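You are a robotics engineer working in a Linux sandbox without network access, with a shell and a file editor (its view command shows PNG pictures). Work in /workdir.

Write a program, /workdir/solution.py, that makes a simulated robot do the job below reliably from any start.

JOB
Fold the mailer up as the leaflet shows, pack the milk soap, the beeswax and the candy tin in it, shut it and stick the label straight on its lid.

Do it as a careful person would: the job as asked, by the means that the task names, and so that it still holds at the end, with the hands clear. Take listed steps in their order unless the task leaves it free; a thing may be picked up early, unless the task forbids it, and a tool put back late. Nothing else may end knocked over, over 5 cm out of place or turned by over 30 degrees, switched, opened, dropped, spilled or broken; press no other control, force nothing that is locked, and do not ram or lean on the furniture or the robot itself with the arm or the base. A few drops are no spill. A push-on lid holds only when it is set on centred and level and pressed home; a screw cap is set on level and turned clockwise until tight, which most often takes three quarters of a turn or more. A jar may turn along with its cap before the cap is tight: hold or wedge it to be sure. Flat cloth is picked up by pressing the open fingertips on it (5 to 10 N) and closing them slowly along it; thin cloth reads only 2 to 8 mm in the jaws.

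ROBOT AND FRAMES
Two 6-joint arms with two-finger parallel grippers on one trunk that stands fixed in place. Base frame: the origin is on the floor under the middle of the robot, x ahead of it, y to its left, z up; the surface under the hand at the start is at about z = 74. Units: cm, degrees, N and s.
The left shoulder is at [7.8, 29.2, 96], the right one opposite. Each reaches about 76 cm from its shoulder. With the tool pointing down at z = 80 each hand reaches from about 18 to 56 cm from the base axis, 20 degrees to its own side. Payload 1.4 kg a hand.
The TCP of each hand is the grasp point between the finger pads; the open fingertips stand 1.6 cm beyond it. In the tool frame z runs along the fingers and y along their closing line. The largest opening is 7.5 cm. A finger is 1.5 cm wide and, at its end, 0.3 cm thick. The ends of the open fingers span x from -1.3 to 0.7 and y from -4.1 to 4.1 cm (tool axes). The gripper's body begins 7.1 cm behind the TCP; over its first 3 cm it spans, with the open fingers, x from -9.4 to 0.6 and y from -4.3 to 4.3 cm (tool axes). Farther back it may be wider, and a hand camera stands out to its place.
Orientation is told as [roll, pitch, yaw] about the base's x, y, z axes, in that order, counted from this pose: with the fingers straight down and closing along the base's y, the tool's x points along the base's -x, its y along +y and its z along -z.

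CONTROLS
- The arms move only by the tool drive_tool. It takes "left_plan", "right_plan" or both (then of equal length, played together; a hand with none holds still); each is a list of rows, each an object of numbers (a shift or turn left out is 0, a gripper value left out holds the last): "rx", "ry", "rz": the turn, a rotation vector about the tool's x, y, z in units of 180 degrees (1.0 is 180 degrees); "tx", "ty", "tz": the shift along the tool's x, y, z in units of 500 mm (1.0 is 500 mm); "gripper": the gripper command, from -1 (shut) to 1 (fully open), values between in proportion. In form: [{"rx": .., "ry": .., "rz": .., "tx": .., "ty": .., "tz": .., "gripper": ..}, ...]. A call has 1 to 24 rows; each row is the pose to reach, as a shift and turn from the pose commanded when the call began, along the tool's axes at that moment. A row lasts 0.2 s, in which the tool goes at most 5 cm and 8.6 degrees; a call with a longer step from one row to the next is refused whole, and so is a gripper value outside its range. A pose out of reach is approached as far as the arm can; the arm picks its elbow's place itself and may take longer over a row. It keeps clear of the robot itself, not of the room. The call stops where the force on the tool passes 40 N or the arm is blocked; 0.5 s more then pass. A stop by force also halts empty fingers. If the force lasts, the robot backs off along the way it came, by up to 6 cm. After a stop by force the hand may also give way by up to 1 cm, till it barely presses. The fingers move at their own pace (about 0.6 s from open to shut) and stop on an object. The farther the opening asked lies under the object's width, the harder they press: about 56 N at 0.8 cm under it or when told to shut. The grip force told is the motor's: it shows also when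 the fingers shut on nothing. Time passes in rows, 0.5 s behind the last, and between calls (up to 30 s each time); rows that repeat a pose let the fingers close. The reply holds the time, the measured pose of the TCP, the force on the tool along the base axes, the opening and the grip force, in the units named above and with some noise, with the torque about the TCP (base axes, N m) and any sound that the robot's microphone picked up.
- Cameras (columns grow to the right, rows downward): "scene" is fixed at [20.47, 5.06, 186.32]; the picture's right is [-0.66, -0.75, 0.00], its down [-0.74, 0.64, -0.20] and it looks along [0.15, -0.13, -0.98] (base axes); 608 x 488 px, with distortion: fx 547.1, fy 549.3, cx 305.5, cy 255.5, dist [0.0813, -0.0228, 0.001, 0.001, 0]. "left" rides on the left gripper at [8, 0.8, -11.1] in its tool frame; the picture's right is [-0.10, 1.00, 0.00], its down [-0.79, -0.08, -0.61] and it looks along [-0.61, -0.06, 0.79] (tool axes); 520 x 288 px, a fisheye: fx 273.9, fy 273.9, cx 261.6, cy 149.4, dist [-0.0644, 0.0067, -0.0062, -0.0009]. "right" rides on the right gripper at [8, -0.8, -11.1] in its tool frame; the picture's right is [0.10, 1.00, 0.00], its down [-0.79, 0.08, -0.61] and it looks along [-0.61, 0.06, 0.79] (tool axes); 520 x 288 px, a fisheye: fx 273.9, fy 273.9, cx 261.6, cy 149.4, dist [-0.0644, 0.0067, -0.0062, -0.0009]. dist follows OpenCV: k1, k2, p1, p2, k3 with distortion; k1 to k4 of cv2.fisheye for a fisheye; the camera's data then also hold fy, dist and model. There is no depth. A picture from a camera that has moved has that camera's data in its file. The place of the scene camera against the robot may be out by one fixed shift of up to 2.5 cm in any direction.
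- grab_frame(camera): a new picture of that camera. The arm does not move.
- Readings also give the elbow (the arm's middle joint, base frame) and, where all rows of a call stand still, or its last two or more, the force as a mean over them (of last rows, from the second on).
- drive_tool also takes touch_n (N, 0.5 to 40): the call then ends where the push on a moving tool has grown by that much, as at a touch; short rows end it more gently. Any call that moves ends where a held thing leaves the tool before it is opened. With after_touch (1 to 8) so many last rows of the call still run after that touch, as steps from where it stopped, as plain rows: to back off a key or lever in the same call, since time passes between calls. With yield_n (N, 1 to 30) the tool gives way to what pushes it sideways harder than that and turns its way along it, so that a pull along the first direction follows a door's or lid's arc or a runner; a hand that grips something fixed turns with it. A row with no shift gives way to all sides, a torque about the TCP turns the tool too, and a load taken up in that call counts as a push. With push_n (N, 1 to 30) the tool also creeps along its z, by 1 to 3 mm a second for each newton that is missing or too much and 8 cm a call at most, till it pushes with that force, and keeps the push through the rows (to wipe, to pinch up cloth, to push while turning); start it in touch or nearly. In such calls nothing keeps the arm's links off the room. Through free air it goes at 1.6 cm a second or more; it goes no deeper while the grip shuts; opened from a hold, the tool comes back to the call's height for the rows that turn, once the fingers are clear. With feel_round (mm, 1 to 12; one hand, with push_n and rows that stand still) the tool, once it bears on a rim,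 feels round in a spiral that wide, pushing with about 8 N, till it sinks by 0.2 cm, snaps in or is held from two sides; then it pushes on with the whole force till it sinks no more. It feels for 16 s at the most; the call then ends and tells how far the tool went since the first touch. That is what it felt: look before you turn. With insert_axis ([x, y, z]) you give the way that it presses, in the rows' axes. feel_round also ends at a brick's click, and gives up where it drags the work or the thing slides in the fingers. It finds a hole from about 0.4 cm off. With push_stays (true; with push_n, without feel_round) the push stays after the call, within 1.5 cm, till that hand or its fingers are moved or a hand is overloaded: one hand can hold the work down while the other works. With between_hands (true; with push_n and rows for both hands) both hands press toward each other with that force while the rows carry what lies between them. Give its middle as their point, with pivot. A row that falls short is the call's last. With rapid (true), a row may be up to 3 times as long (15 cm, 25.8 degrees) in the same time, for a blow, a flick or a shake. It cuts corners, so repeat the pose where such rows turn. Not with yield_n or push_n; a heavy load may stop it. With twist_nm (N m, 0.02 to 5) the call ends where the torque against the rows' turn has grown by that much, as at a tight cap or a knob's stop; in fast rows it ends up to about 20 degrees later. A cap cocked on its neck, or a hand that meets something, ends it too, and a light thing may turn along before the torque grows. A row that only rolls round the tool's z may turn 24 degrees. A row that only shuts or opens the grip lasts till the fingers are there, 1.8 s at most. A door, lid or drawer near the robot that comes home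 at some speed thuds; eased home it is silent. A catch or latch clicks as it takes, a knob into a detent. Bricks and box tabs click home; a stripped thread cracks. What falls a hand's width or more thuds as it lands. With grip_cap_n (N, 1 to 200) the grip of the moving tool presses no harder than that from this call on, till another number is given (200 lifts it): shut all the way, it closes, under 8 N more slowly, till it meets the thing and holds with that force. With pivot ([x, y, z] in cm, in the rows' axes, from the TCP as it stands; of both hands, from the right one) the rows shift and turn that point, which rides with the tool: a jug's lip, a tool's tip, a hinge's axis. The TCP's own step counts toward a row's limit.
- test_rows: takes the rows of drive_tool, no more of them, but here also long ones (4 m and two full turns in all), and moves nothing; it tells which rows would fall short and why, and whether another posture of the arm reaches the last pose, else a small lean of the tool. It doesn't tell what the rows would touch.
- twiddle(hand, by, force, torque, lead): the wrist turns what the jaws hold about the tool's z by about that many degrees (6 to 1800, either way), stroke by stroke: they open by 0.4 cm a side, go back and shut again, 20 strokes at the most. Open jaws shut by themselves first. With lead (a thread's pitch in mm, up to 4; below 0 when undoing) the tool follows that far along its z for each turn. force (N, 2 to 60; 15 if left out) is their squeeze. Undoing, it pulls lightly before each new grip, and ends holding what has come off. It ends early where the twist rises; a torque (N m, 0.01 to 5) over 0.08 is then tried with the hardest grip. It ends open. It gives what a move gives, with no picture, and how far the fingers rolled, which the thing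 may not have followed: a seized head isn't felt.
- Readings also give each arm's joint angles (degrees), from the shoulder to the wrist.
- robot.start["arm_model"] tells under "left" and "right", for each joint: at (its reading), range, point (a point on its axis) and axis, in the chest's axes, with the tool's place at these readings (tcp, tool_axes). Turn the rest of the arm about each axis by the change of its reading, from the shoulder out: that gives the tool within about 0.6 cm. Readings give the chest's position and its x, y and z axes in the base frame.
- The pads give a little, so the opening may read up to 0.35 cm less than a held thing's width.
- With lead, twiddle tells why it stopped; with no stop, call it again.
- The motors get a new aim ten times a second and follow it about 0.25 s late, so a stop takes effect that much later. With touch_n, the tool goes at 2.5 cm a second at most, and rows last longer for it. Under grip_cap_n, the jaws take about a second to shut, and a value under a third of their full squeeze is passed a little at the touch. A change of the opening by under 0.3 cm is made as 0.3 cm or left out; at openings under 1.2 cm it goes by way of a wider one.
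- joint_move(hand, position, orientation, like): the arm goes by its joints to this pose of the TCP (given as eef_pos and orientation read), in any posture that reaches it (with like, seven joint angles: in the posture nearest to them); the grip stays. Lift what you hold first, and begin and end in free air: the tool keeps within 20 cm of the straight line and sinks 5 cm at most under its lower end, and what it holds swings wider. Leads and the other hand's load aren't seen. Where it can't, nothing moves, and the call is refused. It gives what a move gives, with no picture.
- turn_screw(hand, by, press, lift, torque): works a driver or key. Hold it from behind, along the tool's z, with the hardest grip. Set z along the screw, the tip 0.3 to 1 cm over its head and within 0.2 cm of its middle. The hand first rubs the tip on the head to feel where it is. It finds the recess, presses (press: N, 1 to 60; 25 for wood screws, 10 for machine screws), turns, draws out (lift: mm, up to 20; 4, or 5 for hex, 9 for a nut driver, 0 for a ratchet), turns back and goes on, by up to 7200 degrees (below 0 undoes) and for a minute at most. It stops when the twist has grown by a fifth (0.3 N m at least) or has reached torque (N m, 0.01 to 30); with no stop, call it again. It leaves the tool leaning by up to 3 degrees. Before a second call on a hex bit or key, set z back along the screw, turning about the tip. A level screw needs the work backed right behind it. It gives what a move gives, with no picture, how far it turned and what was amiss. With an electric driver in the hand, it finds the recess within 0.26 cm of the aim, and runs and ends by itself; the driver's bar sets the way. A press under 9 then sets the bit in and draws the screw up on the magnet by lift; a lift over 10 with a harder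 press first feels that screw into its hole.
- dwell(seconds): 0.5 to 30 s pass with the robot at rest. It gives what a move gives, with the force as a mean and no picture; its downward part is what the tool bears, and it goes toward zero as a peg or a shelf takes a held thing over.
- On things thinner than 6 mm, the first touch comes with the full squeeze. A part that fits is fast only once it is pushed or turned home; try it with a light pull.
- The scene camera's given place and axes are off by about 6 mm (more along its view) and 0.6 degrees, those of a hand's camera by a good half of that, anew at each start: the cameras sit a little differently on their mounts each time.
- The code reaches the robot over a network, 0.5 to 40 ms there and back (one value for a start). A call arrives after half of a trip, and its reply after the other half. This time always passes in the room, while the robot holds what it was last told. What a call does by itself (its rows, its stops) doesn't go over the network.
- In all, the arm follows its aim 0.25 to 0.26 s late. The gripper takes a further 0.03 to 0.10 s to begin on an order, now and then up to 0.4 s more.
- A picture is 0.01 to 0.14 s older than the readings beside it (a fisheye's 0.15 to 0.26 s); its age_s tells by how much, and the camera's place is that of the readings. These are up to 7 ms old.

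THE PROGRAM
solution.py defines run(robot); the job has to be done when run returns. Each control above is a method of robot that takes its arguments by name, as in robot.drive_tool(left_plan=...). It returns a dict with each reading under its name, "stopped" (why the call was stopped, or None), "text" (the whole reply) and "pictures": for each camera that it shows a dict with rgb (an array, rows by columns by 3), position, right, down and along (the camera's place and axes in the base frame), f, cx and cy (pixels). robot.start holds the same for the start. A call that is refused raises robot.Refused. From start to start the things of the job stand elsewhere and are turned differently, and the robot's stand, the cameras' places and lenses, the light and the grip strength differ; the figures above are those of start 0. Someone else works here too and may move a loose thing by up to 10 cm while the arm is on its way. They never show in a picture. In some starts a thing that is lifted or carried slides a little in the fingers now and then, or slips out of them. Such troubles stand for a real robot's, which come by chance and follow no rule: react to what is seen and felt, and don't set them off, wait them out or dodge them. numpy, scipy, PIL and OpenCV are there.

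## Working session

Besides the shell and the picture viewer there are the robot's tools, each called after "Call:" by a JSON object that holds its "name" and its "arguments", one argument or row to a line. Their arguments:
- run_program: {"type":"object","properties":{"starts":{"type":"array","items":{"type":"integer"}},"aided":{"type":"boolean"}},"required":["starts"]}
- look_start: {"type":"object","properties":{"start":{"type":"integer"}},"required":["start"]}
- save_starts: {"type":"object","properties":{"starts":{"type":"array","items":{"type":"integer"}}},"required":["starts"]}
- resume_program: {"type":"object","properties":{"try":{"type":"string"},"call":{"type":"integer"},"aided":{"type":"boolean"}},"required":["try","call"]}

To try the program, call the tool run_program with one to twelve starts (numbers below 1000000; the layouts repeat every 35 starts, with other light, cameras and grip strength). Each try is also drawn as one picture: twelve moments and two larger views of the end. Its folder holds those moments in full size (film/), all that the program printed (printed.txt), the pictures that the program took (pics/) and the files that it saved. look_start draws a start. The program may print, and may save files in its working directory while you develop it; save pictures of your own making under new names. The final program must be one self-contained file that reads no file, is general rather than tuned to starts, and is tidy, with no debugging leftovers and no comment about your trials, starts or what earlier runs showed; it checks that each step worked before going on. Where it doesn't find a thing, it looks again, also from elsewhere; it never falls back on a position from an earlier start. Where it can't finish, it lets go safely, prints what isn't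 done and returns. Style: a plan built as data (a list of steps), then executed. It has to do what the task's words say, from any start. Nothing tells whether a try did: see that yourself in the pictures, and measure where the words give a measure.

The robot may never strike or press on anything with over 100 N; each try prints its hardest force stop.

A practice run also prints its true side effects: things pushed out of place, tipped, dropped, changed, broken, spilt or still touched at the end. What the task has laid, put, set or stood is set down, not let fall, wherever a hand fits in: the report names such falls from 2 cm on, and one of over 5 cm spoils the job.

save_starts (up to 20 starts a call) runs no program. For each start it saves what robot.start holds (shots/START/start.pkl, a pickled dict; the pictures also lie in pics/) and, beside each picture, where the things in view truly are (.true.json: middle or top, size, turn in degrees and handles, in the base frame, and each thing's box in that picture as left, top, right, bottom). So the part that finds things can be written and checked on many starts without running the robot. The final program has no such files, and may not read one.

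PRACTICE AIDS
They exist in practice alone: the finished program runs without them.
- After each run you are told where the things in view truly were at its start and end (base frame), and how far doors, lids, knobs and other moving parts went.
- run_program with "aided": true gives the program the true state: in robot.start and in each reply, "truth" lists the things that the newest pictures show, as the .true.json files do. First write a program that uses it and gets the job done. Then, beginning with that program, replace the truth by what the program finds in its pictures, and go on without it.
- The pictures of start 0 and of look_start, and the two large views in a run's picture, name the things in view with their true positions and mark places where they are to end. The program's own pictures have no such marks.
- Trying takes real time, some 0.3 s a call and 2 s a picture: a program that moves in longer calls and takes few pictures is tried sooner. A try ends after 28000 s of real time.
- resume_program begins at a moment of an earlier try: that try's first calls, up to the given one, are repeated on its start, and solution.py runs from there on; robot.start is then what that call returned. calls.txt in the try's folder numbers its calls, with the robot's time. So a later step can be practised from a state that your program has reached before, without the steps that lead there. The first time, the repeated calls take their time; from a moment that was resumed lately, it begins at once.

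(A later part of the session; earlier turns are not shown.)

```bash
cd /workdir; cat src/10_base.py src/20_arm.py src/30_mailer.py src/70_robot.py
```

```text
"""Fold a roll-end mailer, pack it, shut it and label it with two arms.

The job is the list PLAN at the end of this file. Each step has an action and a check. An action
builds a script (a list of moves, mostly in the mailer's frame), rehearses it against a model of
the arms and the room, and plays it. Units are cm, degrees and N. In the mailer's frame x points
from the front wall to the lid, y to the left and z up from the table.
"""
import re
from collections import Counter, namedtuple
from functools import partial
from itertools import product

import cv2
import numpy as np
from scipy import ndimage, sparse
from scipy.sparse.csgraph import dijkstra
from scipy.spatial import KDTree
from scipy.spatial.transform import Rotation

HANDS = ('left', 'right')
SIGN = {'left': 1, 'right': -1}
OTHER = {'left': 'right', 'right': 'left'}
TABLE = 74.0
X, Y, UP = np.eye(3)
ZERO = np.zeros(3)
LEVEL = np.diag([-1.0, 1.0, -1.0])


class Trouble(Exception):
    """Something did not go as planned: back off, look again and retry."""


# ---------------------------------------------------------------- geometry

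def cos_sin(angle):
    return np.cos(np.radians(angle)), np.sin(np.radians(angle))


def heading(angle):
    c, s = cos_sin(angle)
    return np.stack([c, s, 0 * c], -1)


def bearing(vector):
    return np.degrees(np.arctan2(vector[..., 1], vector[..., 0]))


def wrap(angle, period=360):
    return (angle + period / 2) % period - period / 2


def dot(a, b):
    return np.einsum('...i,...i->...', a, b)


def norm(vector):
    return np.sqrt(dot(vector, vector))


def unit(vector):
    vector = np.asarray(vector, float)
    return vector / (norm(vector)[..., None] + 1e-12)


def apply(matrix, vector):
    return np.einsum('...ij,...j->...i', matrix, vector)


def rot(vector):
    """Rotation matrices of rotation vectors."""
    vector = np.radians(vector)
    matrices = Rotation.from_rotvec(vector.reshape(-1, 3)).as_matrix()
    return matrices.reshape(*vector.shape, 3)


def turn_between(a, b):
    """The rotation vector, in the axes a, that takes them to the axes b."""
    return np.degrees(Rotation.from_matrix(np.swapaxes(a, -1, -2) @ b).as_rotvec())


def frame(site):
    """Axes and origin of a site (x, y, angle) on the table."""
    site = np.asarray(site, float)
    return rot(site[..., 2:] * UP), site * [1, 1, 0] + TABLE * UP


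def at_site(site, points):
    axes, origin = frame(site)
    return points @ np.swapaxes(axes, -1, -2) + origin[..., None, :]


def site_change(site, seen):
    """From one site to another, of a thing that looks the same when turned half round."""
    return np.r_[seen[:2] - site[:2], wrap(seen[2] - site[2], 180)]


def segment_distance(a, b):
    u, v = a[..., 1, :] - a[..., 0, :], b[..., 1, :] - b[..., 0, :]
    w = a[..., 0, :] - b[..., 0, :]
    uu, vv, uv, uw, vw = dot(u, u) + 1e-9, dot(v, v) + 1e-9, dot(u, v), dot(u, w), dot(v, w)
    s = np.clip((uv * vw - uw * vv) / (uu * vv - uv * uv + 1e-9), 0, 1)
    t = np.clip((uv * s + vw) / vv, 0, 1)
    s = np.clip((uv * t - uw) / uu, 0, 1)
    return norm(w + u * s[..., None] - v * t[..., None])


def fit(residual, prior, scale=np.inf, start=None, rounds=6):
    """Robust Gauss-Newton with a zero-mean prior; gives the solution and its information."""
    prior = np.asarray(prior, float)
    x = np.zeros(len(prior)) if start is None else np.array(start, float)
    for _ in range(rounds):
        r = residual(x)
        jacobian = np.stack([(residual(x + d) - r) / 1e-3 for d in 1e-3 * np.eye(len(x))], 1)
        weighted = jacobian.T / (1 + (r / scale) ** 2)
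        information = weighted @ jacobian + np.diag(prior ** -2)
        x = x - np.linalg.solve(information, weighted @ r + x / prior ** 2)
    return x, information


def climb(score, x, steps, levels=4):
    """Pattern search for a maximum, halving the steps at each level."""
    x, steps = np.array(x, float), np.diag(np.array(steps, float))
    best = score(x)
    for _ in range(levels):
        improved = True
        while improved:
            improved = False
            for step in np.r_[steps, -steps]:
                value = score(x + step)
                if value > best:
                    x, best, improved = x + step, value, True
        steps /= 2
    return x, best


# ---------------------------------------------------------------- arms

# A contact point to reach with the tool's axes, the opening, the push to exert there and the
# point's offset from the middle of the fingertips. With a leading dimension it is a track.
Goal = namedtuple('Goal', 'point axes width force offset')
Posture = namedtuple('Posture', 'tip axes pivots spindles')

FINGERTIP = 1.6
WRIST_TO_TIP = np.array([4.4, 0, 16.63 + FINGERTIP])
SHOULDER_OFFSET, UPPER_ARM, FOREARM, FOREARM_KINK, WRIST = 2.0, 26.4, 25.22, 13.76, 7.4
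JOINT_RANGE = np.array([[-148, -88, 2, -88, 2, -118], [173, 118, 175, 88, 178, 118]])
JOINT_STIFFNESS = np.array([80, 80, 80, 10, 10, 10])
JOINT_FRICTION = np.array([0.3, 0.6, 0.35, 0.3, 0.4, 0.35])

# Capsules (end, end, radius) round one finger and round the rest of the hand, in tool axes.
FINGER_HULL = [([0, 0.1, -0.4], [0, 1.6, -7.6], 0.45), ([0, 0.1, -0.4], [-5.8, 0.8, -5.4], 0.45),
               ([-5.8, 0.8, -5.4], [-8.7, 1.2, -7.1], 0.6), ([-8.3, 1, -7.9], [0, 1, -7.9], 1.0)]
HAND_HULL = [([-4.45, 0, -12.1], [-4.45, 0, -15.6], 3.0),
             ([-8, -3.3, -10.1], [-8, 3.3, -10.1], 1.2), ([-1, -3.3, -10.1], [-1, 3.3, -10.1], 1.2),
             ([0, 0, -13.6], [8, 0.8, -14.1], 1.0), ([8.7, 0.8, -13.6], [8.7, 0.8, -13.5], 2.0),
             ([-4.45, 0, -18.2], [-4.45, 0, -17.2], 3.0)]
HULL_RADIUS = np.array([c[2] for c in 2 * FINGER_HULL + HAND_HULL] + [3.2, 2.8, 2.7, 4.6, 4.0])
GUARD_RADIUS = HULL_RADIUS + np.r_[9 * [0], 0.4, 0.4, 0, 0, 0, 0.3, 0, 0, 0.8, 0.8]   # arm to arm
FINGER_ENDS = np.array([c[:2] for c in FINGER_HULL])
TOOL_ENDS = np.r_[FINGER_ENDS, FINGER_ENDS * [1, -1, 1], [c[:2] for c in HAND_HULL]]
TOOL_SPREAD = np.r_[4 * [0.5], 4 * [-0.5], 6 * [0]][:, None, None] * Y
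PAST_FINGERS = slice(8, None)


class Arm:
    """Kinematics of one arm. Its readings are off by `error`, which is found by calibration:
    six joint offsets, a shift and two tilts of the shoulder, and the camera's seat."""

    def __init__(self, hand):
        self.sign = SIGN[hand]
        self.shoulder = np.array([6.0, 30.0 * self.sign, 96.0])
        self.error = np.zeros(17)
        self.seat, self.seat_axes = ZERO, np.eye(3)

    def nominal(self, q):
        """The posture at the joint readings q as the robot itself reckons it."""
        q = np.moveaxis(np.asarray(q, float), -1, 0)
        out = heading(-self.sign * q[0])
        across = np.cross(UP, out)

        def link(angle):
            c, s = cos_sin(angle[..., None])
            return s * out + c * UP

        pitch = q[1] + q[2] + q[3]
        shoulder = self.shoulder + SHOULDER_OFFSET * out
        elbow = shoulder + UPPER_ARM * link(q[1])
        knuckle = elbow + FOREARM * link(q[1] + q[2] - FOREARM_KINK)
        wrist = knuckle + WRIST * link(pitch)
        hinge = link(pitch - 90)
        c, s = cos_sin(q[4][..., None] - 90)
        z = c * link(pitch) + self.sign * s * across
        c, s = cos_sin(self.sign * q[5][..., None])
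        x = -c * hinge + s * np.cross(z, hinge)
        axes = np.stack([x, np.cross(z, x), z], -1)
        pivots = np.stack([self.shoulder + 0 * out, shoulder, elbow, knuckle, wrist, wrist], -2)
        spindles = np.stack([-self.sign * UP + 0 * out, across, across, across,
                             self.sign * hinge, -self.sign * z], -2)
        return Posture(wrist + axes @ WRIST_TO_TIP, axes, pivots, spindles)

    def nominal_joints(self, tip, axes):
        """Joint readings for a pose, and by how much it lies within the arm's reach."""
        z = axes[..., 2]
        wrist = tip - axes @ WRIST_TO_TIP - self.shoulder
        out = heading(bearing(wrist))
        pitch = np.degrees(np.arctan2(dot(z, out), z[..., 2])) % 360
        yaw = np.degrees(np.arcsin(np.clip(self.sign * dot(z, np.cross(UP, out)), -1, 1)))
        c, s = cos_sin(pitch)
        hinge = s[..., None] * UP - c[..., None] * out
        roll = np.arctan2(dot(axes[..., 0], np.cross(z, hinge)), -dot(axes[..., 0], hinge))
        far, high = dot(wrist, out) - SHOULDER_OFFSET - WRIST * s, wrist[..., 2] - WRIST * c
        span = np.hypot(far, high)
        cosine = (span ** 2 - UPPER_ARM ** 2 - FOREARM ** 2) / (2 * UPPER_ARM * FOREARM)
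        bend = np.arccos(np.clip(cosine, -1, 1))
        lift = np.degrees(np.arctan2(far, high) - np.arctan2(FOREARM * np.sin(bend),
                                                             UPPER_ARM + FOREARM * np.cos(bend)))
        elbow = np.degrees(bend) + FOREARM_KINK
        q = [-self.sign * bearing(wrist), lift, elbow, pitch - lift - elbow, yaw + 90,
             self.sign * np.degrees(roll)]
        return np.stack(q, -1), UPPER_ARM + FOREARM - span

    def posture(self, q, error=None):
        """The true posture at the joint readings q."""
        error = self.error if error is None else error
        tip, axes, pivots, spindles = self.nominal(q + error[:6])
        tilt = rot(np.r_[error[9:11], 0])
        shift = self.shoulder + error[6:9] - tilt @ self.shoulder
        return Posture(tip @ tilt.T + shift, tilt @ axes, pivots @ tilt.T + shift,
                       spindles @ tilt.T)

    def camera(self, q, error=None):
        """The true place and axes of the hand's camera."""
        error = self.error if error is None else error
        tip, axes = self.posture(q, error)[:2]
        return tip + axes @ (self.seat + error[11:14]), axes @ rot(error[14:]) @ self.seat_axes

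    def camera_joints(self, position, axes):
        """The joint readings behind the pose that the robot gives for the camera."""
        axes = axes @ self.seat_axes.T
        return self.nominal_joints(position - axes @ self.seat, axes)[0]

    def joints(self, goal):
        """Joint readings at which the hand truly meets the goal, and the reach to spare."""
        tilt = rot(np.r_[self.error[9:11], 0])
        tip = goal.point - apply(goal.axes, goal.offset) - self.error[6:9] - self.shoulder
        q, reach = self.nominal_joints(tip @ tilt + self.shoulder, tilt.T @ goal.axes)
        return q - self.error[:6], reach

    def preload(self, q, goal):
        """How far beyond q the soft joints must be sent to exert the goal's force."""
        _, _, pivots, spindles = self.posture(q)
        levers = np.cross(spindles, goal.point[..., None, :] - pivots) / 100
        return np.degrees(dot(levers, goal.force[..., None, :]) / JOINT_STIFFNESS)

    def parked(self, swing, width=0.0):
        """A goal high above the table, swung out to the arm's own side."""
        out = heading(self.sign * swing)
        return Goal(self.shoulder + 22 * out + 3 * UP, rot(self.sign * swing * UP) @ LEVEL, width,
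                    ZERO, ZERO)

    def hull(self, posture, width):
        """The ends of the capsules round the hand and the arm."""
        tip, axes, pivots, spindles = posture
        local = TOOL_ENDS + TOOL_SPREAD * np.asarray(width, float)[..., None, None, None]
        tool = np.einsum('...ij,...kej->...kei', axes, local * [1, self.sign, 1])
        shoulder, elbow, knuckle, wrist = (pivots[..., k, :] for k in (1, 2, 3, 4))
        across, hinge = spindles[..., 3, :], self.sign * spindles[..., 4, :]
        fork = elbow + 0.5 * (knuckle - elbow) + 0.12 * np.cross(across, knuckle - elbow)
        links = [(wrist + 2 * hinge, wrist + 7 * hinge),
                 (knuckle - 2.5 * across, knuckle + 2.5 * across), (elbow, knuckle), (elbow, fork),
                 (shoulder, elbow)]
        links = np.stack([np.stack(ends, -2) for ends in links], -3)
        return np.concatenate([tool + tip[..., None, None, :], links], -3)


def hull_points(hull, count):
    along = np.linspace(0, 1, count)[:, None]
    return hull[..., :1, :] + along * (hull[..., 1:, :] - hull[..., :1, :])


def hull_gap(a, b):
    distance = segment_distance(a[..., :, None, :, :], b[..., None, :, :, :])
    return (distance - GUARD_RADIUS[:, None] - GUARD_RADIUS).min((-1, -2))


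def joint_slack(q):
    return np.minimum(q - JOINT_RANGE[0], JOINT_RANGE[1] - q).min(-1)


# ---------------------------------------------------------------- the things

CARD = 0.28
WALL_X, WALL_Y, EAR_Y, LID_HINGE, TUCK_HINGE, WING_Y = 5.65, 9.33, 9.0, 12.13, 23.12, 8.2
LID_TOP = 6.6
Panel = namedtuple('Panel', 'parent hinge axis outline')
Item = namedtuple('Item', 'length width height place')

# `place` is where along the mailer's y the item is set down and where it is then nudged to.
ITEMS = {'milk soap': Item(7.2, 4.6, 2.0, (-3.2, -4.8)),
         'beeswax': Item(7.8, 3.0, 1.7, (3.6, 5.6)),
         'candy tin': Item(4.9, 4.9, 1.8, (0.8, 0.8))}
LABEL_SIZE = (9.0, 6.0)
FEEDER_SIZE, FEEDER_BEHIND_LABEL = np.array([12.0, 12.0, 7.5]), 3.8


def cut_panels():
    """The panels of the flat blank, each hinged on its parent."""
    def mirrored(half):
        return half + [(x, -y) for x, y in half[::-1]]

    base = mirrored([(WALL_X, WALL_Y), (-WALL_X, WALL_Y)])
    panels = {
        'base': Panel(None, (0, 0), (0, 0), base),
        'front': Panel('base', (-WALL_X, 0), (0, 1), mirrored(
            [(-WALL_X, 9.1), (-12.1, 9.1), (-12.1, 1.1), (-11.2, 0.5)])),
        'back': Panel('base', (WALL_X, 0), (0, -1), mirrored([(LID_HINGE, 9.1), (WALL_X, 9.1)])),
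        'lid': Panel('back', (LID_HINGE, 0), (0, -1), mirrored(
            [(TUCK_HINGE, WING_Y), (LID_HINGE, 8.3)])),
        'tuck': Panel('lid', (TUCK_HINGE, 0), (0, -1), mirrored(
            [(29, 5.8), (28.85, 6.55), (28.45, 7.2), (27.8, 7.6), (27, 7.75), (TUCK_HINGE, 7.75)]))}
    ear = [(5.95, EAR_Y), (11.8, EAR_Y), (11.8, 11.9), (10.45, 14.3), (6.3, 14.3), (5.95, 13.95)]
    wing = [(12.45, WING_Y), (22.4, WING_Y), (20.5, 13.85), (17.2, 13.85), (15.6, 13),
            (14.2, 11.75), (13, 10.1)]
    inner = [(5.35, 16.52), (5.15, 22.8), (4.15, 22.8), (4.1, 23.05), (1.9, 23.05), (1.85, 22.8)]
    for side, s in SIGN.items():
        def across(half):
            return half + [(-x, y) for x, y in half[::-1]]

        for name, parent, outline in (
                ('front ear', 'front', [(-x, y) for x, y in ear]), ('back ear', 'back', ear),
                ('outer', 'base', across([(5.75, WALL_Y), (5.75, 15.83)])),
                ('top', side + ' outer', across([(5.35, 15.83), (5.35, 16.52)])),
                ('inner', side + ' top', across(inner)), ('wing', 'lid', wing)):
            panels[f'{side} {name}'] = Panel(parent, (0, s * outline[0][1]), (s, 0),
                                             [(x, s * y) for x, y in outline])
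    return panels


PANELS = cut_panels()
HINGES = np.array([(*panel.hinge, 0) for panel in PANELS.values()], float)
HINGE_AXES = np.array([(*panel.axis, 0) for panel in PANELS.values()], float)


def fold_panels(angles):
    """Each panel's turn and shift from the flat blank when the creases stand at these angles."""
    turns = rot(HINGE_AXES * [[angles.get(name, 0.0)] for name in PANELS])
    placed = {None: (np.eye(3), UP * CARD / 2)}
    for (name, panel), turn, hinge in zip(PANELS.items(), turns, HINGES):
        axes, shift = placed[panel.parent]
        placed[name] = axes @ turn, shift + axes @ (hinge - turn @ hinge)
    return placed


def on_panel(name, angles, x, y, z=0.0):
    axes, shift = fold_panels(angles)[name]
    return axes @ [x, y, z] + shift


def trace_outline(outline, spacing):
    """Points along a closed outline, with its direction there and whether they are corners."""
    corners = np.c_[outline, np.zeros(len(outline))]
    points, tangents, starts = [], [], []
    for a, b in zip(corners, np.roll(corners, -1, 0)):
        count = max(1, round(norm(b - a) / spacing))
        points += list(np.linspace(a, b, count, endpoint=False))
        tangents += count * [unit(b - a)]
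        starts += [True] + (count - 1) * [False]
    return np.array(points), np.array(tangents), np.array(starts)


def surface_points(angles, spacing=2.0):
    """Points along the rims and across the faces of the mailer."""
    placed, points = fold_panels(angles), []
    for name, panel in PANELS.items():
        rim = trace_outline(panel.outline, spacing)[0]
        face = np.r_[rim, (2 * rim + rim.mean(0)) / 3, (rim[::2] + 2 * rim.mean(0)) / 3]
        points.append(face @ placed[name][0].T + placed[name][1])
    return np.concatenate(points)


def side_folded(side):
    return {f'{side} {name}': 90 for name in ('front ear', 'back ear', 'outer', 'top', 'inner')}


# The creases' angles at each stage of the leaflet.
FLAT = {}
WALLS_UP = {'front': 85, 'back': 83}
RIGHT_ROLLED = {'front': 90, 'back': 88, **side_folded('right')}
OPEN_BOX = {**RIGHT_ROLLED, 'back': 90, **side_folded('left')}
SHUT_BOX = {**OPEN_BOX, 'lid': 90, 'tuck': 90, 'left wing': 90, 'right wing': 90}


# ---------------------------------------------------------------- driving

ROW_KEYS = ('tx', 'ty', 'tz', 'rx', 'ry', 'rz', 'gripper')
ROWS_A_CALL, ROW_SHIFT, ROW_TURN = 24, 4.7, 8.1


class Rig:
    """The robot itself: turns tracks of goals into its rows, and its frames into Pictures."""

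    def __init__(self, robot, arms):
        self.robot, self.arms, self.reply, self.heard = robot, arms, robot.start, ''
        self.scene_pose = camera_pose(robot.start['pictures']['scene'])
        self.sent, self.aimed, self.lag, self.unsure = {}, {}, {}, set()
        for hand, arm in arms.items():
            tip, axes = self.reading(hand)
            position, view = camera_pose(robot.start['pictures'][hand])
            arm.seat, arm.seat_axes = (position - tip) @ axes, axes.T @ view
            self.adopt_reading(hand)

    def reading(self, hand):
        turn = Rotation.from_euler('xyz', self.reply[hand + '_orientation'], degrees=True)
        axes = turn.as_matrix() @ LEVEL
        return self.reply[hand + '_eef_pos'] + FINGERTIP * axes[:, 2], axes

    def opening(self, hand):
        return self.reply[hand + '_grip_width']

    def joints(self, hand):
        return self.arms[hand].nominal_joints(*self.reading(hand))[0]

    def contact(self, hand):
        """Where the point of contact of the hand's last goal truly is."""
        tip, axes = self.arms[hand].posture(self.joints(hand))[:2]
        return tip + axes @ self.aimed[hand].offset

    def hulls(self, hand):
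        """The arm's true hull, and the one by which the robot keeps the other arm off it."""
        arm = self.arms[hand]
        return [arm.hull(posture, self.opening(hand))
                for posture in (arm.posture(self.joints(hand)), arm.nominal(self.sent[hand]))]

    def adopt(self, hand, q):
        """Take these joint readings as the ones commanded."""
        width = self.aimed[hand].width if hand in self.aimed else self.opening(hand)
        self.aimed[hand] = Goal(*self.arms[hand].posture(q)[:2], width, ZERO, ZERO)
        self.sent[hand], self.lag[hand] = q, np.zeros(6)

    def adopt_reading(self, hand):
        self.adopt(hand, self.joints(hand))
        self.unsure.add(hand)

    def call(self, control, **arguments):
        try:
            reply = getattr(self.robot, control)(**arguments)
        except self.robot.Refused as refusal:
            raise Trouble(f'the robot refused: {refusal}') from refusal
        self.reply = {**self.reply, **reply}
        self.heard += reply.get('heard') or ''
        short = [line for line in reply['text'].splitlines()
                 if 'short by' in line or 'out of reach' in line]
        if reply['stopped'] or short:
            reason = reply['stopped'] or short[0]
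            for hand in HANDS:
                if hand + '_plan' in arguments or 'out of reach' not in reason:
                    self.adopt_reading(hand)
            raise Trouble(reason)
        return reply

    def synchronise(self, hand):
        """Rows count from the commanded pose, which is unknown at first and after a stop."""
        q = np.clip(self.sent[hand], JOINT_RANGE[0] + 2, JOINT_RANGE[1] - 2)
        tip, axes = self.arms[hand].nominal(q)[:2]
        orientation = Rotation.from_matrix(axes @ LEVEL).as_euler('xyz', degrees=True)
        self.call('joint_move', hand=hand, position=(tip - FINGERTIP * axes[:, 2]).tolist(),
                  orientation=orientation.tolist(), like=list(self.reply[hand + '_joint angles']))
        self.adopt(hand, q)
        self.unsure.discard(hand)

    def commands(self, hand, track):
        """The joint aims, from the present one on, that make the soft joints follow a track."""
        arm, goals, lags = self.arms[hand], stack([self.aimed[hand], *track]), [self.lag[hand]]
        q = arm.joints(goals)[0]
        for change in np.diff(q, axis=0):
            lags.append(np.clip(lags[-1] + 3 * change, -JOINT_FRICTION, JOINT_FRICTION))
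        self.aimed[hand], self.lag[hand] = track[-1], lags[-1]
        return np.r_[[self.sent[hand]], np.clip(q + arm.preload(q, goals) + lags, *JOINT_RANGE)[1:]]

    def tool_poses(self, hand, q):
        tip, axes = self.arms[hand].nominal(q)[:2]
        return tip - FINGERTIP * axes[..., 2], axes

    def plan_rows(self, hand, q, widths):
        """The rows that take a hand from its present aim through these joint readings."""
        tcp, axes = self.tool_poses(hand, np.r_[[self.sent[hand]], q])
        values = np.c_[(tcp[1:] - tcp[0]) @ axes[0] / 50, turn_between(axes[0], axes[1:]) / 180,
                       np.clip(np.divide(widths, 3.75) - 1, -1, 1)]
        self.sent[hand] = q[-1]
        return [dict(zip(ROW_KEYS, row)) for row in values.tolist()]

    def follow(self, tracks, slips=3, **options):
        """Play tracks of equal length, with as many rows between their goals as it takes. The
        robot stops both hands when card slides out from between the fingers; that is most often
        meant, so they go on, and the scripts themselves check what has to be held."""
        before = dict(self.aimed)
        aims, counts = {hand: self.commands(hand, track) for hand, track in tracks.items()}, []
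        for hand, q in aims.items():
            tcp, axes = self.tool_poses(hand, q)
            counts += [norm(np.diff(tcp, axis=0)) / ROW_SHIFT, abs(np.diff(q, axis=0)).max(1) / 9,
                       norm(turn_between(axes[:-1], axes[1:])) / ROW_TURN]
        counts = np.max(counts, 0).astype(int) + 1
        rows = [(k, share) for k, count in enumerate(counts)
                for share in np.arange(1, count + 1) / count]
        for first in range(0, len(rows), ROWS_A_CALL):
            index, share = map(np.array, zip(*rows[first:first + ROWS_A_CALL]))
            plans = {hand + '_plan': self.plan_rows(
                hand, q[index] + share[:, None] * (q[index + 1] - q[index]),
                [tracks[hand][k].width for k in index]) for hand, q in aims.items()}
            try:
                self.call('drive_tool', **plans, **options)
            except Trouble as trouble:
                if not slips or 'left the tool' not in str(trouble):
                    raise
                row = re.search(r'row (\d+)', str(trouble))
                reached = index[:int(row[1]) if row else None][-1]
                return self.follow({hand: tracks.get(hand, len(counts) * [before[hand]])[reached:]
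                                    for hand in HANDS}, slips - 1)

    def move(self, entry, site=None):
        """Play a Move whose goals are given in the frame of a site, or else of the room."""
        goals = {hand: [goal if site is None else placed_goal(site, goal) for goal in goals]
                 for hand, goals in entry.goals.items()}
        tracks = interpolate(self.aimed, goals, entry.step, entry.turn)
        self.follow({hand: track + entry.hold * track[-1:] for hand, track in tracks.items()},
                    **entry.options)

    def frame(self, camera):
        """A camera's frame and its true pose; for a hand's camera also the joint readings."""
        if camera == 'scene':
            return self.call('grab_frame', camera=camera)['pictures'][camera], self.scene_pose, None
        self.call('dwell', seconds=0.6)
        data = self.call('grab_frame', camera=camera)['pictures'][camera]
        q = self.arms[camera].camera_joints(*camera_pose(data))
        return data, self.arms[camera].camera(q), q
```

```bash
cd /workdir; cat tools/dry.py; cat tools/build.py; cat tools/dbg.py; cat tools/why.py; (timeout 500 python3 tools/dry.py "[0]" 2>&1 | tail -15)
```

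```text
# offline run on a fake robot with painted pictures:  dry.py STARTS [-v]
exec(open('/workdir/tools/lib.py').read())
V='-v' in sys.argv
class Fake:
    class Refused(Exception): pass
    def __init__(s,n):
        s.start=start(n); s.L=dict(s.start); s.T=truth(n); s.room=randerr(troom(n),n); s.n=n; s.t=0; s.calls=s.pics=0; s.job=None
        s.items={k:tsite(s.T[k],0) for k in ITEMS}; s.label=tsite(s.T['label']); s.site=tsite(s.T['mailer']); s.w={h:7.5 for h in HANDS}; s.worst={}
        for h in HANDS: seat(s.room.arms[h],h,n)
        s.P={h:(np.array(s.start[h+'_eef_pos']),reading(s.start,h)[1]) for h in HANDS}
    def q(s,h): p,R=s.P[h]; return s.room.arms[h].nominal_joints(p+1.6*R[:,2],R)
    def reply(s,**k):
        for h,(p,R) in s.P.items():
            s.L[h+'_eef_pos']=list(p); s.L[h+'_orientation']=list(Rotation.from_matrix(R@LEVEL).as_euler('xyz',degrees=True)); c=s.job.carried
            s.L[h+'_grip_width']=max(s.w[h],ITEMS[c].width if c in ITEMS and h=='left' else .22)
        return dict(s.L,text='',stopped=None,time=s.t,heard='click',**k)
    def note(s,k,v):
        if v<0:
            f=sys._getframe(); o=[]
            while f:
                if f.f_code.co_filename.endswith('80_job.py'): o.append(f.f_code.co_name)
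                f=f.f_back
            k=(k,'T' if 'travel' in o else 'M'); s.worst[k]=min(s.worst.get(k,0),round(float(v),1))
    def drive_tool(s,**a):
        P0=dict(s.P); n=max(len(a.get(h+'_plan',[])) for h in HANDS); s.calls+=1; s.t+=n*.2+.5; assert 0<n<=24
        for i in range(n):
            H={}
            for h in HANDS:
                if h+'_plan' in a:
                    r=a[h+'_plan'][i]; p0,R0=P0[h]; p=p0+R0@[r['tx'],r['ty'],r['tz']]*50; R=R0@rot(np.array([r['rx'],r['ry'],r['rz']])*180)
                    assert norm(p-s.P[h][0])<5 and norm(turn_between(R,s.P[h][1]))<8.6,'long row'
                    s.P[h]=p,R; s.w[h]=3.75*(r['gripper']+1)
                q,re=s.q(h); A=s.room.arms[h]; H[h]=A.hull(A.nominal(q),s.w[h])
                if h+'_plan' in a:
                    s.note(h[0]+'joint',joint_slack(q)-.01); s.note(h[0]+'reach',re-.01); s.note('trunk',s.room.trunk_clearance(H[h]))
                    if s.job.room.site is not None and sys._getframe(3).f_code.co_name=='travel':
                        hh=A.hull(A.posture(q),s.w[h]); s.note(h[0]+'loose',s.job.room.loose_clearance(hh)); s.note(h[0]+'room',s.job.room.clearance(hh)+.5)
            s.note('gap',hull_gap(H['left'],H['right'])+.3)
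        return s.reply()
    def joint_move(s,hand,position,orientation,like):
        s.P[hand]=np.array(position),Rotation.from_euler('xyz',orientation,degrees=True).as_matrix()@LEVEL; s.t+=1; return s.reply()
    def dwell(s,seconds): s.t+=seconds; return s.reply()
    def grab_frame(s,camera):
        d=dict(s.start['pictures'][camera]); s.pics+=1; j=s.job; r=s.room; P=Picture.__new__(Picture); P.lens=d
        if camera=='scene': P.position,P.axes=camera_pose(d)
        else:
            A=r.arms[camera]; q=s.q(camera)[0]; P.position,P.axes=A.camera(q); p,R=A.camera(q,np.zeros(17)); d.update(position=p,right=R[:,0],down=R[:,1],along=R[:,2])
        im=np.zeros_like(d['rgb']); im[:]=(170,130,90)
        def paint(pts,c):
            pts=np.concatenate([np.linspace(a,b,12) for a,b in zip(pts,np.roll(pts,-1,0))]); cv2.fillPoly(im,[np.round(P.project(pts)*16).astype(np.int32)],c,cv2.LINE_AA,4)
        def box(site,L,W,z): return at_site(site,np.c_[footprint(L,W),np.full(len(footprint(L,W)),z)])
        for x in np.arange(0,70,10):
            for y in np.arange(0,130,10):
                b=box([r.near+x+5,RIGHT[s.n]+y+5,0],10.3,10.4,0)
                if (((b-P.position)@P.axes)[:,2]>-2).all(): paint(b,(105,138,120))
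        l=r.leaflet; paint(np.array([[l[0]+l[2]*y+z*.58,l[1]+y,74+z] for y,z in ((-21,0),(21,0),(21,26),(-21,26))]),(240,240,235))
        for z in np.arange(0,7.6,1.5): paint(box(s.label+np.r_[heading(s.label[2])[:2]*3.8,0],12,12.01,z),(50,52,60))
        if not s.peeled: paint(box(s.label,9,6,7.5),(240,240,245))
        site,ang=(s.site,{}) if j.room.site is None else (s.site,s.ang)
        for pts in np.split(mailer_shape(site,ang).points+UP*.1,RIM_SPLITS): cv2.fillPoly(im,[np.round(P.project(pts)*16).astype(np.int32)],(215,165,105),cv2.LINE_AA,4)
        for k,t in s.items.items():
            if ang.get('lid',0)>30: break
            for z in (0,1,ITEMS[k].height): paint(box(t,*ITEMS[k][:2],z),{'m':(165,215,185),'b':(235,200,60),'c':(215,70,60)}[k[0]])
        if s.peeled=='hand':
            _,ax,mid=label_over_lid(choose_laying(j.room,j.label_hold)[0],3); paint(at_site(site,np.c_[footprint(9,6),np.zeros(4)]@ax.T+mid),(240,240,245))
        if s.peeled=='lid': paint(box(site,9,6,6.6),(240,240,245))
        d['rgb']=im; return s.reply(pictures={camera:d})
    peeled=False; ang={}
_Job=Job
class Job(_Job):
    def __init__(s,robot):
        super().__init__(robot); robot.job=s; s.F=robot; pm=s.room.place_mailer
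        def hook(site,angles):
            fn=sys._getframe(1).f_code.co_name
            if fn=='shift': robot.site=site; V and print('    at',site)
            if fn=='play': robot.ang={**robot.ang,**{k:v for k,v in angles.items() if s.room.angles.get(k)!=v}}
            pm(site,angles)
        s.room.place_mailer=hook
    def take(s,name,site,lean): super().take(name,site,lean); del s.F.items[name]; V and print('    take',name,site,lean)
    def play(s,script,site):
        super().play(script,site)
        if sys._getframe(1).f_code.co_name=='relocate':
            name=sys._getframe(1).f_locals['name']; s.F.items[name]=site if s.carried else site-np.r_[10*heading(site[2])[:2],0]; V and print('    moved' if s.carried else '    raked',name,s.F.items[name]); s.F.moved+=name[0] if s.carried else name[0].upper()
        if sys._getframe(1).f_code.co_name=='fetch_label' and len(script)>1: s.F.peeled='hand'; print('   peel',[sys._getframe(1).f_locals[k] for k in ('hold','pitch','pull')])
        if sys._getframe(1).f_code.co_name=='lay_label' and len(script)>1: s.F.peeled='lid'
        if sys._getframe(1).f_code.co_name=='pack':
            name=sys._getframe(1).f_locals['name']; s.F.items[name]=np.r_[at_site(site,np.array([[.35,ITEMS[name].place[1],0]]))[0,:2],site[2]]
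def wrapstep(st):
    def act(job,*a):
        F=job.F; t,c=F.t,time.process_time(); F.worst={}
        try: st.action(job,*a)
        finally:
            if V or any(v<-.5 for v in F.worst.values()): print(' %-42s %4.0fs cpu %4.1f'%(st.name,F.t-t,time.process_time()-c),' '.join('%s/%s %.1f'%(*k,v) for k,v in F.worst.items()))
        if st.action is _Job.bring: F.sites.append(str(F.site.round().astype(int)))
    return st._replace(action=act)
PLAN=[wrapstep(p) for p in PLAN]
for n in eval(sys.argv[1]):
    F=Fake(n); F.sites=[]; F.moved=''; c=time.process_time(); run(F); print('== %d sim %.0fs cpu %.0fs calls %d pics %d'%(n,F.t,time.process_time()-c,F.calls,F.pics),*F.sites,F.moved,flush=True)
# build.py -> final;  build.py "STOP=3; TR=2" [from RUN:STEP[:occ] ...] -> debug (snapshot picked by robot time)
import glob,sys,pickle,base64,zlib,re,os
s=''.join(open(f).read() for f in sorted(glob.glob('/workdir/src/[0-9]*.py'))).rstrip()+'\n'
a=sys.argv[1:]
if a:
    s+='\n\n'+a[0]+'\n'
    if 'from' in a:
        S=[]
        for r in a[a.index('from')+1:]:
            r=r.split(':'); states=pickle.load(open(f'/workdir/runs/{r[0]}/log.pkl','rb'))[1]
            key=sorted(k for k in states if k[0]==int(r[1]))[int(r[2]) if len(r)>2 else 0]
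            t=[float(l.split()[1]) for l in open(f'/workdir/runs/{r[0]}/calls.txt') if l.split()[0]==str(key[1])]
            S.append((t[0],key[0],states[key])); print('resume',r[0],'call',key[1],'t',t)
        s+='import pickle,base64,zlib\nFROMS=pickle.loads(zlib.decompress(base64.b64decode(%r)))\n'%base64.b64encode(zlib.compress(pickle.dumps(S))).decode()
    s+=open('/workdir/tools/dbg.py').read()
    if os.path.exists('/workdir/tools/exp.py'): s+=open('/workdir/tools/exp.py').read(); print('WITH exp.py')
open('/workdir/solution.py','w').write(s); compile(s,'s','exec'); print(len(s.splitlines()),'lines')
import pickle, time, sys, traceback
np.set_printoptions(precision=1, suppress=True, linewidth=200)
_G = globals(); STOP = _G.get('STOP', 99); TRIES = _G.get('TR', TRIES); FROM = None
TN = {'front wall': 'front', 'back wall': 'back', 'lid': 'lid', 'tuck flap': 'tuck'}
for _s in HANDS:
    for _a, _b in (('front ear', 'front ear'), ('back ear', 'back ear'), ('outer wall', 'outer'), ('wall top', 'top'), ('inner wall', 'inner'), ('lid wing', 'wing')): TN[_s + ' ' + _a] = _s + ' ' + _b
short = lambda k: k[0].upper() + ''.join(w[0] for w in k.split()[1:]) if ' ' in k else k
class D: t0 = 0; things = {}; ang = {}; calls = 0; log = []; trace = []; job = None; pic = None; states = {}
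def tr(*a): D.trace.append('%4.0f #%d ' % (D.job.rig.reply['time'], D.calls) + ' '.join(map(str, a)))
def pr(*a): tr(*a); print(D.trace[-1])
def tsite(n, d=90):
    t = D.things.get(n); return np.array([*t['centre'][:2], wrap(t['yaw'] + d)]) if t else np.zeros(3)
def angs(a): return ' '.join('%s %.0f' % (short(k), v) for k, v in sorted(a.items()) if abs(v) > 2.5)
def state(): return 'M%s t%s %s' % (tsite('mailer'), D.things.get('mailer', {}).get('tilt'), angs(D.ang)) if D.things else ''
def thing(n):
    t = D.things.get(n)
    if not t: return ''
    m = tsite('mailer'); return '%s inM %s yaw %.0f tilt %s' % (n, (np.array(t['centre']) - frame(m)[1]) @ frame(m)[0], wrap(t['yaw'] + 90 * (n == 'label') - m[2], 180), t['tilt'])
class Spy:
    def __init__(s, r):
        global FROM, PLAN
        s.r = r; s.start = r.start; s.Refused = r.Refused
        if 'FROMS' in _G:
            s.start = r.dwell(seconds=0.5); t, i, S = min(FROMS, key=lambda f: abs(f[0] + 0.8 - s.start['time'])); FROM = i, pickle.loads(S); FROM[1]['calls'] += 1
        D.t0 = s.start['time']; PLAN = PLAN[FROM[0] if FROM else 0:STOP]
    def __getattr__(s, n):
        def f(**a):
            rep = getattr(s.r, n)(**a); D.calls += 1
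            if rep.get('time', 0) > _G.get('TMAX', 1500) + D.t0: raise RuntimeError('time cap')
            for t in rep.get('truth', []):
                D.things[t['name']] = t
                if 'now' in t and t['name'][7:] in TN: D.ang[TN[t['name'][7:]]] = t['now']
            if rep.get('stopped') and 'left the tool' in rep['stopped']: tr('SLIP', rep['stopped'][:40], state())
            if rep.get('heard'): tr('HEARD', rep['heard'])
            if n == 'grab_frame': D.pic = (D.calls, a['camera'], {k: v for k, v in rep['pictures'][a['camera']].items() if k != 'rgb'})
            return rep
        return f
def snapshot(j):
    r, g = j.room, j.rig; plain = lambda x: tuple(x)
    return dict(room={k: getattr(r, k) for k in ('near', 'right', 'left', 'leaflet', 'label', 'items', 'site', 'angles')}, arms={h: (a.error, a.seat, a.seat_axes) for h, a in r.arms.items()},
                rig=dict(scene_pose=g.scene_pose, sent=g.sent, lag=g.lag, heard=g.heard, unsure=g.unsure), aimed={h: tuple(x) for h, x in g.aimed.items()},
                job={k: v for k, v in vars(j).items() if k not in ('room', 'rig', 'holder', 'sights', 'overview', 'label_hold', 'failed_grips')}, label_hold=j.label_hold and tuple(j.label_hold), sights={h: [tuple(x) for x in v] for h, v in j.sights.items()},
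                holder=j.holder and ('base' if j.holder is BASE_HOLD else j.holder.hand), calls=D.calls)
def note(kind, **k):
    D.log.append(pickle.loads(pickle.dumps(dict(kind=kind, pic=D.pic, things=D.things, ang=D.ang, state={a: b for a, b in snapshot(D.job).items() if a != 'sights'}, **k))))
def save():
    open('trace.txt', 'w').write('\n'.join(D.trace) + '\n'); pickle.dump((D.log, D.states), open('log.pkl', 'wb'))
_move = Rig.move
def _m(s, entry, site=None):
    try: _move(s, entry, site)
    finally:
        Q = frame(D.job.room.site)[0]; o = []
        for h in entry.goals: o.append('%s %s err%s F%s w%s g%.0f' % (h[0], (s.aimed[h].point - frame(D.job.room.site)[1]) @ Q, (s.contact(h) - s.aimed[h].point) @ Q, (np.array(s.reply[h + '_contact_force']) @ Q).round().astype(int), s.opening(h), s.reply[h + '_gripper_force']))
        tr('  ', *o, '|', state(), thing(D.job.carried))
Rig.move = _m
_Job = Job
class Job(_Job):
    def __init__(s, robot):
        if FROM: robot.start = {**robot.start, 'pictures': {c: dict(position=[0, 0, 0], right=X, down=Y, along=UP) for c in ('scene', *HANDS)}}
        super().__init__(robot); D.job = s
        if FROM:
            S = FROM[1]; vars(s.room).update(S['room']); s.room.place_mailer(s.room.site, s.room.angles); vars(s.rig).update(S['rig']); vars(s).update(S['job']); D.calls = S['calls']
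            for h, a in s.room.arms.items(): a.error, a.seat, a.seat_axes = S['arms'][h]; s.rig.aimed[h] = Goal(*S['aimed'][h]); s.sights[h] = [Sight(*x) for x in S['sights'][h]]
            s.overview = s.picture('scene'); s.label_hold = S.get('label_hold') and LabelHold(*S['label_hold'])
            s.holder = {None: None, 'base': BASE_HOLD, **WALL_HOLD}[S['holder']]
    def travel(s, hand, goal):
        n = D.calls; super().travel(hand, goal)
        if D.calls > n: tr('   travel', hand[0], goal.point, '|', state())
    def look(s, *a, **k):
        before = s.room.site, s.room.angles
        try: super().look(*a, **k)
        finally: note('look', before=before); tr(' LOOK', s.room.site, angs({k: s.room.angles.get(k, 0) for k in s.loose}), '| d', np.r_[s.room.site[:2] - tsite('mailer')[:2], wrap(s.room.site[2] - tsite('mailer')[2])], state())
    def glance(s):
        try: return super().glance()
        finally: note('glance')
    def sighted(s, picture, name, *a):
        r = super().sighted(picture, name, *a); note('sighted', name=name, found=r, pose=(picture.position, picture.axes))
        t = tsite(name, 90 * (name == 'label')); tr(' SEEN', name, D.pic[1], r, '' if r is None else 'd %s' % np.r_[r[:2] - t[:2], wrap(r[2] - t[2], 180)]); return r
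    def back_off(s):
        pr('TROUBLE', sys.exc_info()[1], '|', state()); s.rig.robot.grab_frame(camera='scene'); super().back_off()
_cal = calibrate
def calibrate(arm, sights):
    n = _cal(arm, sights); tr(' CAL', n, len(sights), arm.error); return n
_fl = fit_label
def fit_label(*a):
    r = _fl(*a); tr(' LABEL', r, 'expected', a[3], thing('label')); return r
_cp = choose_peeling
def choose_peeling(*a):
    r = _cp(*a); tr(' PEEL', tuple(r[0]), r[1:]); return r
_cs = choose_site
def choose_site(*a):
    r = _cs(*a); tr(' SITE', r[0], round(r[1], 2)); return r
def _wrap(i, st):
    def act(job, *a):
        D.states[i, D.calls] = pickle.dumps(snapshot(job)); tr('STEP', i, st.name); save(); st.action(job, *a)
    return st._replace(action=act)
PLAN = [_wrap(i, p) for i, p in enumerate(PLAN)]
_run = run
def run(robot):
    try: _run(Spy(robot))
    except Exception: print(traceback.format_exc()[-900:]); tr(traceback.format_exc())
    finally: pr('END', state(), *[thing(n) for n in (*ITEMS, 'label') if STOP > 21]); save()
# why.py "script expr" "sites" layout : tight rows and which term limits them
exec(open('/workdir/tools/lib.py').read())
NAMES=['f%d'%k for k in range(8)]+['body','rail-','rail+','stalk','cam','wrist','w5','knuckle','fore','upper']
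def pair(a,b):
    d=segment_distance(a[:,None],b[None])-GUARD_RADIUS[:,None]-GUARD_RADIUS; i,j=np.unravel_index(d.argmin(),d.shape); return d[i,j]+.3,'%s/%s'%(NAMES[i],NAMES[j])
def terms(r,row,site):
    T={}; H={}
    for h,g in row.items():
        g=placed_goal(site,g); a=r.arms[h]; q,reach=a.joints(g); sent=q+a.preload(q,g); true,told=H[h]=a.hull(a.posture(q),g.width),a.hull(a.nominal(sent),g.width); k=h[0]
        T[k+' reach']=reach+.5; T[k+' bent']=(min(q[2],sent[2])-FOREARM_KINK-12)/6
        for nm,x in (('sent',sent),('q',q)):
            js=np.minimum(x-JOINT_RANGE[0],JOINT_RANGE[1]-x); T[k+' joint%d'%js.argmin()]=min(T.get(k+' joint%d'%js.argmin(),9),(js.min()-1)/3)
        T[k+' room']=r.clearance(true); o=np.maximum(told[...,0]-16.6,told[...,2]-86).min(-1)-HULL_RADIUS; T[k+' trunk '+NAMES[o.argmin()]]=r.trunk_clearance(told)
    if len(row)==2:
        for i,nm in enumerate(('true','told')):
            d,p=pair(H['left'][i],H['right'][i]); T[nm+' '+p]=d
    return T
def why(r,script,site,limit=1.0):
    rows=moments(script); worst={}
    for k,row in enumerate(rows):
        for n,v in terms(r,row,site).items():
            if v<limit and v<worst.get(n,(9,))[0]: worst[n]=(v,k,{h[0]:g.point.round(1).tolist() for h,g in row.items()})
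    for n,(v,k,p) in sorted(worst.items(),key=lambda x:x[1][0]): print('   %5.2f %-22s row %d/%d %s'%(v,n,k,len(rows),p))
if __name__=='__main__':
    for s in eval(sys.argv[3]):
        r=randerr(troom(s),s)
        for site in eval(sys.argv[2]):
            print(s,site); why(r,eval(sys.argv[1]),np.array(site,float))
   peel [LabelHold(yaw=-20, side=-1), 20, 8]
The label lies 0.1 cm off the middle of the lid, turned by 0 degrees.
The mailer is folded, packed, shut and labelled.
== 0 sim 899s cpu 95s calls 370 pics 77 [42  8 90] [ 50   2 -12] [48 -4  6] [44  0  0] [44  0  0] mbc
```

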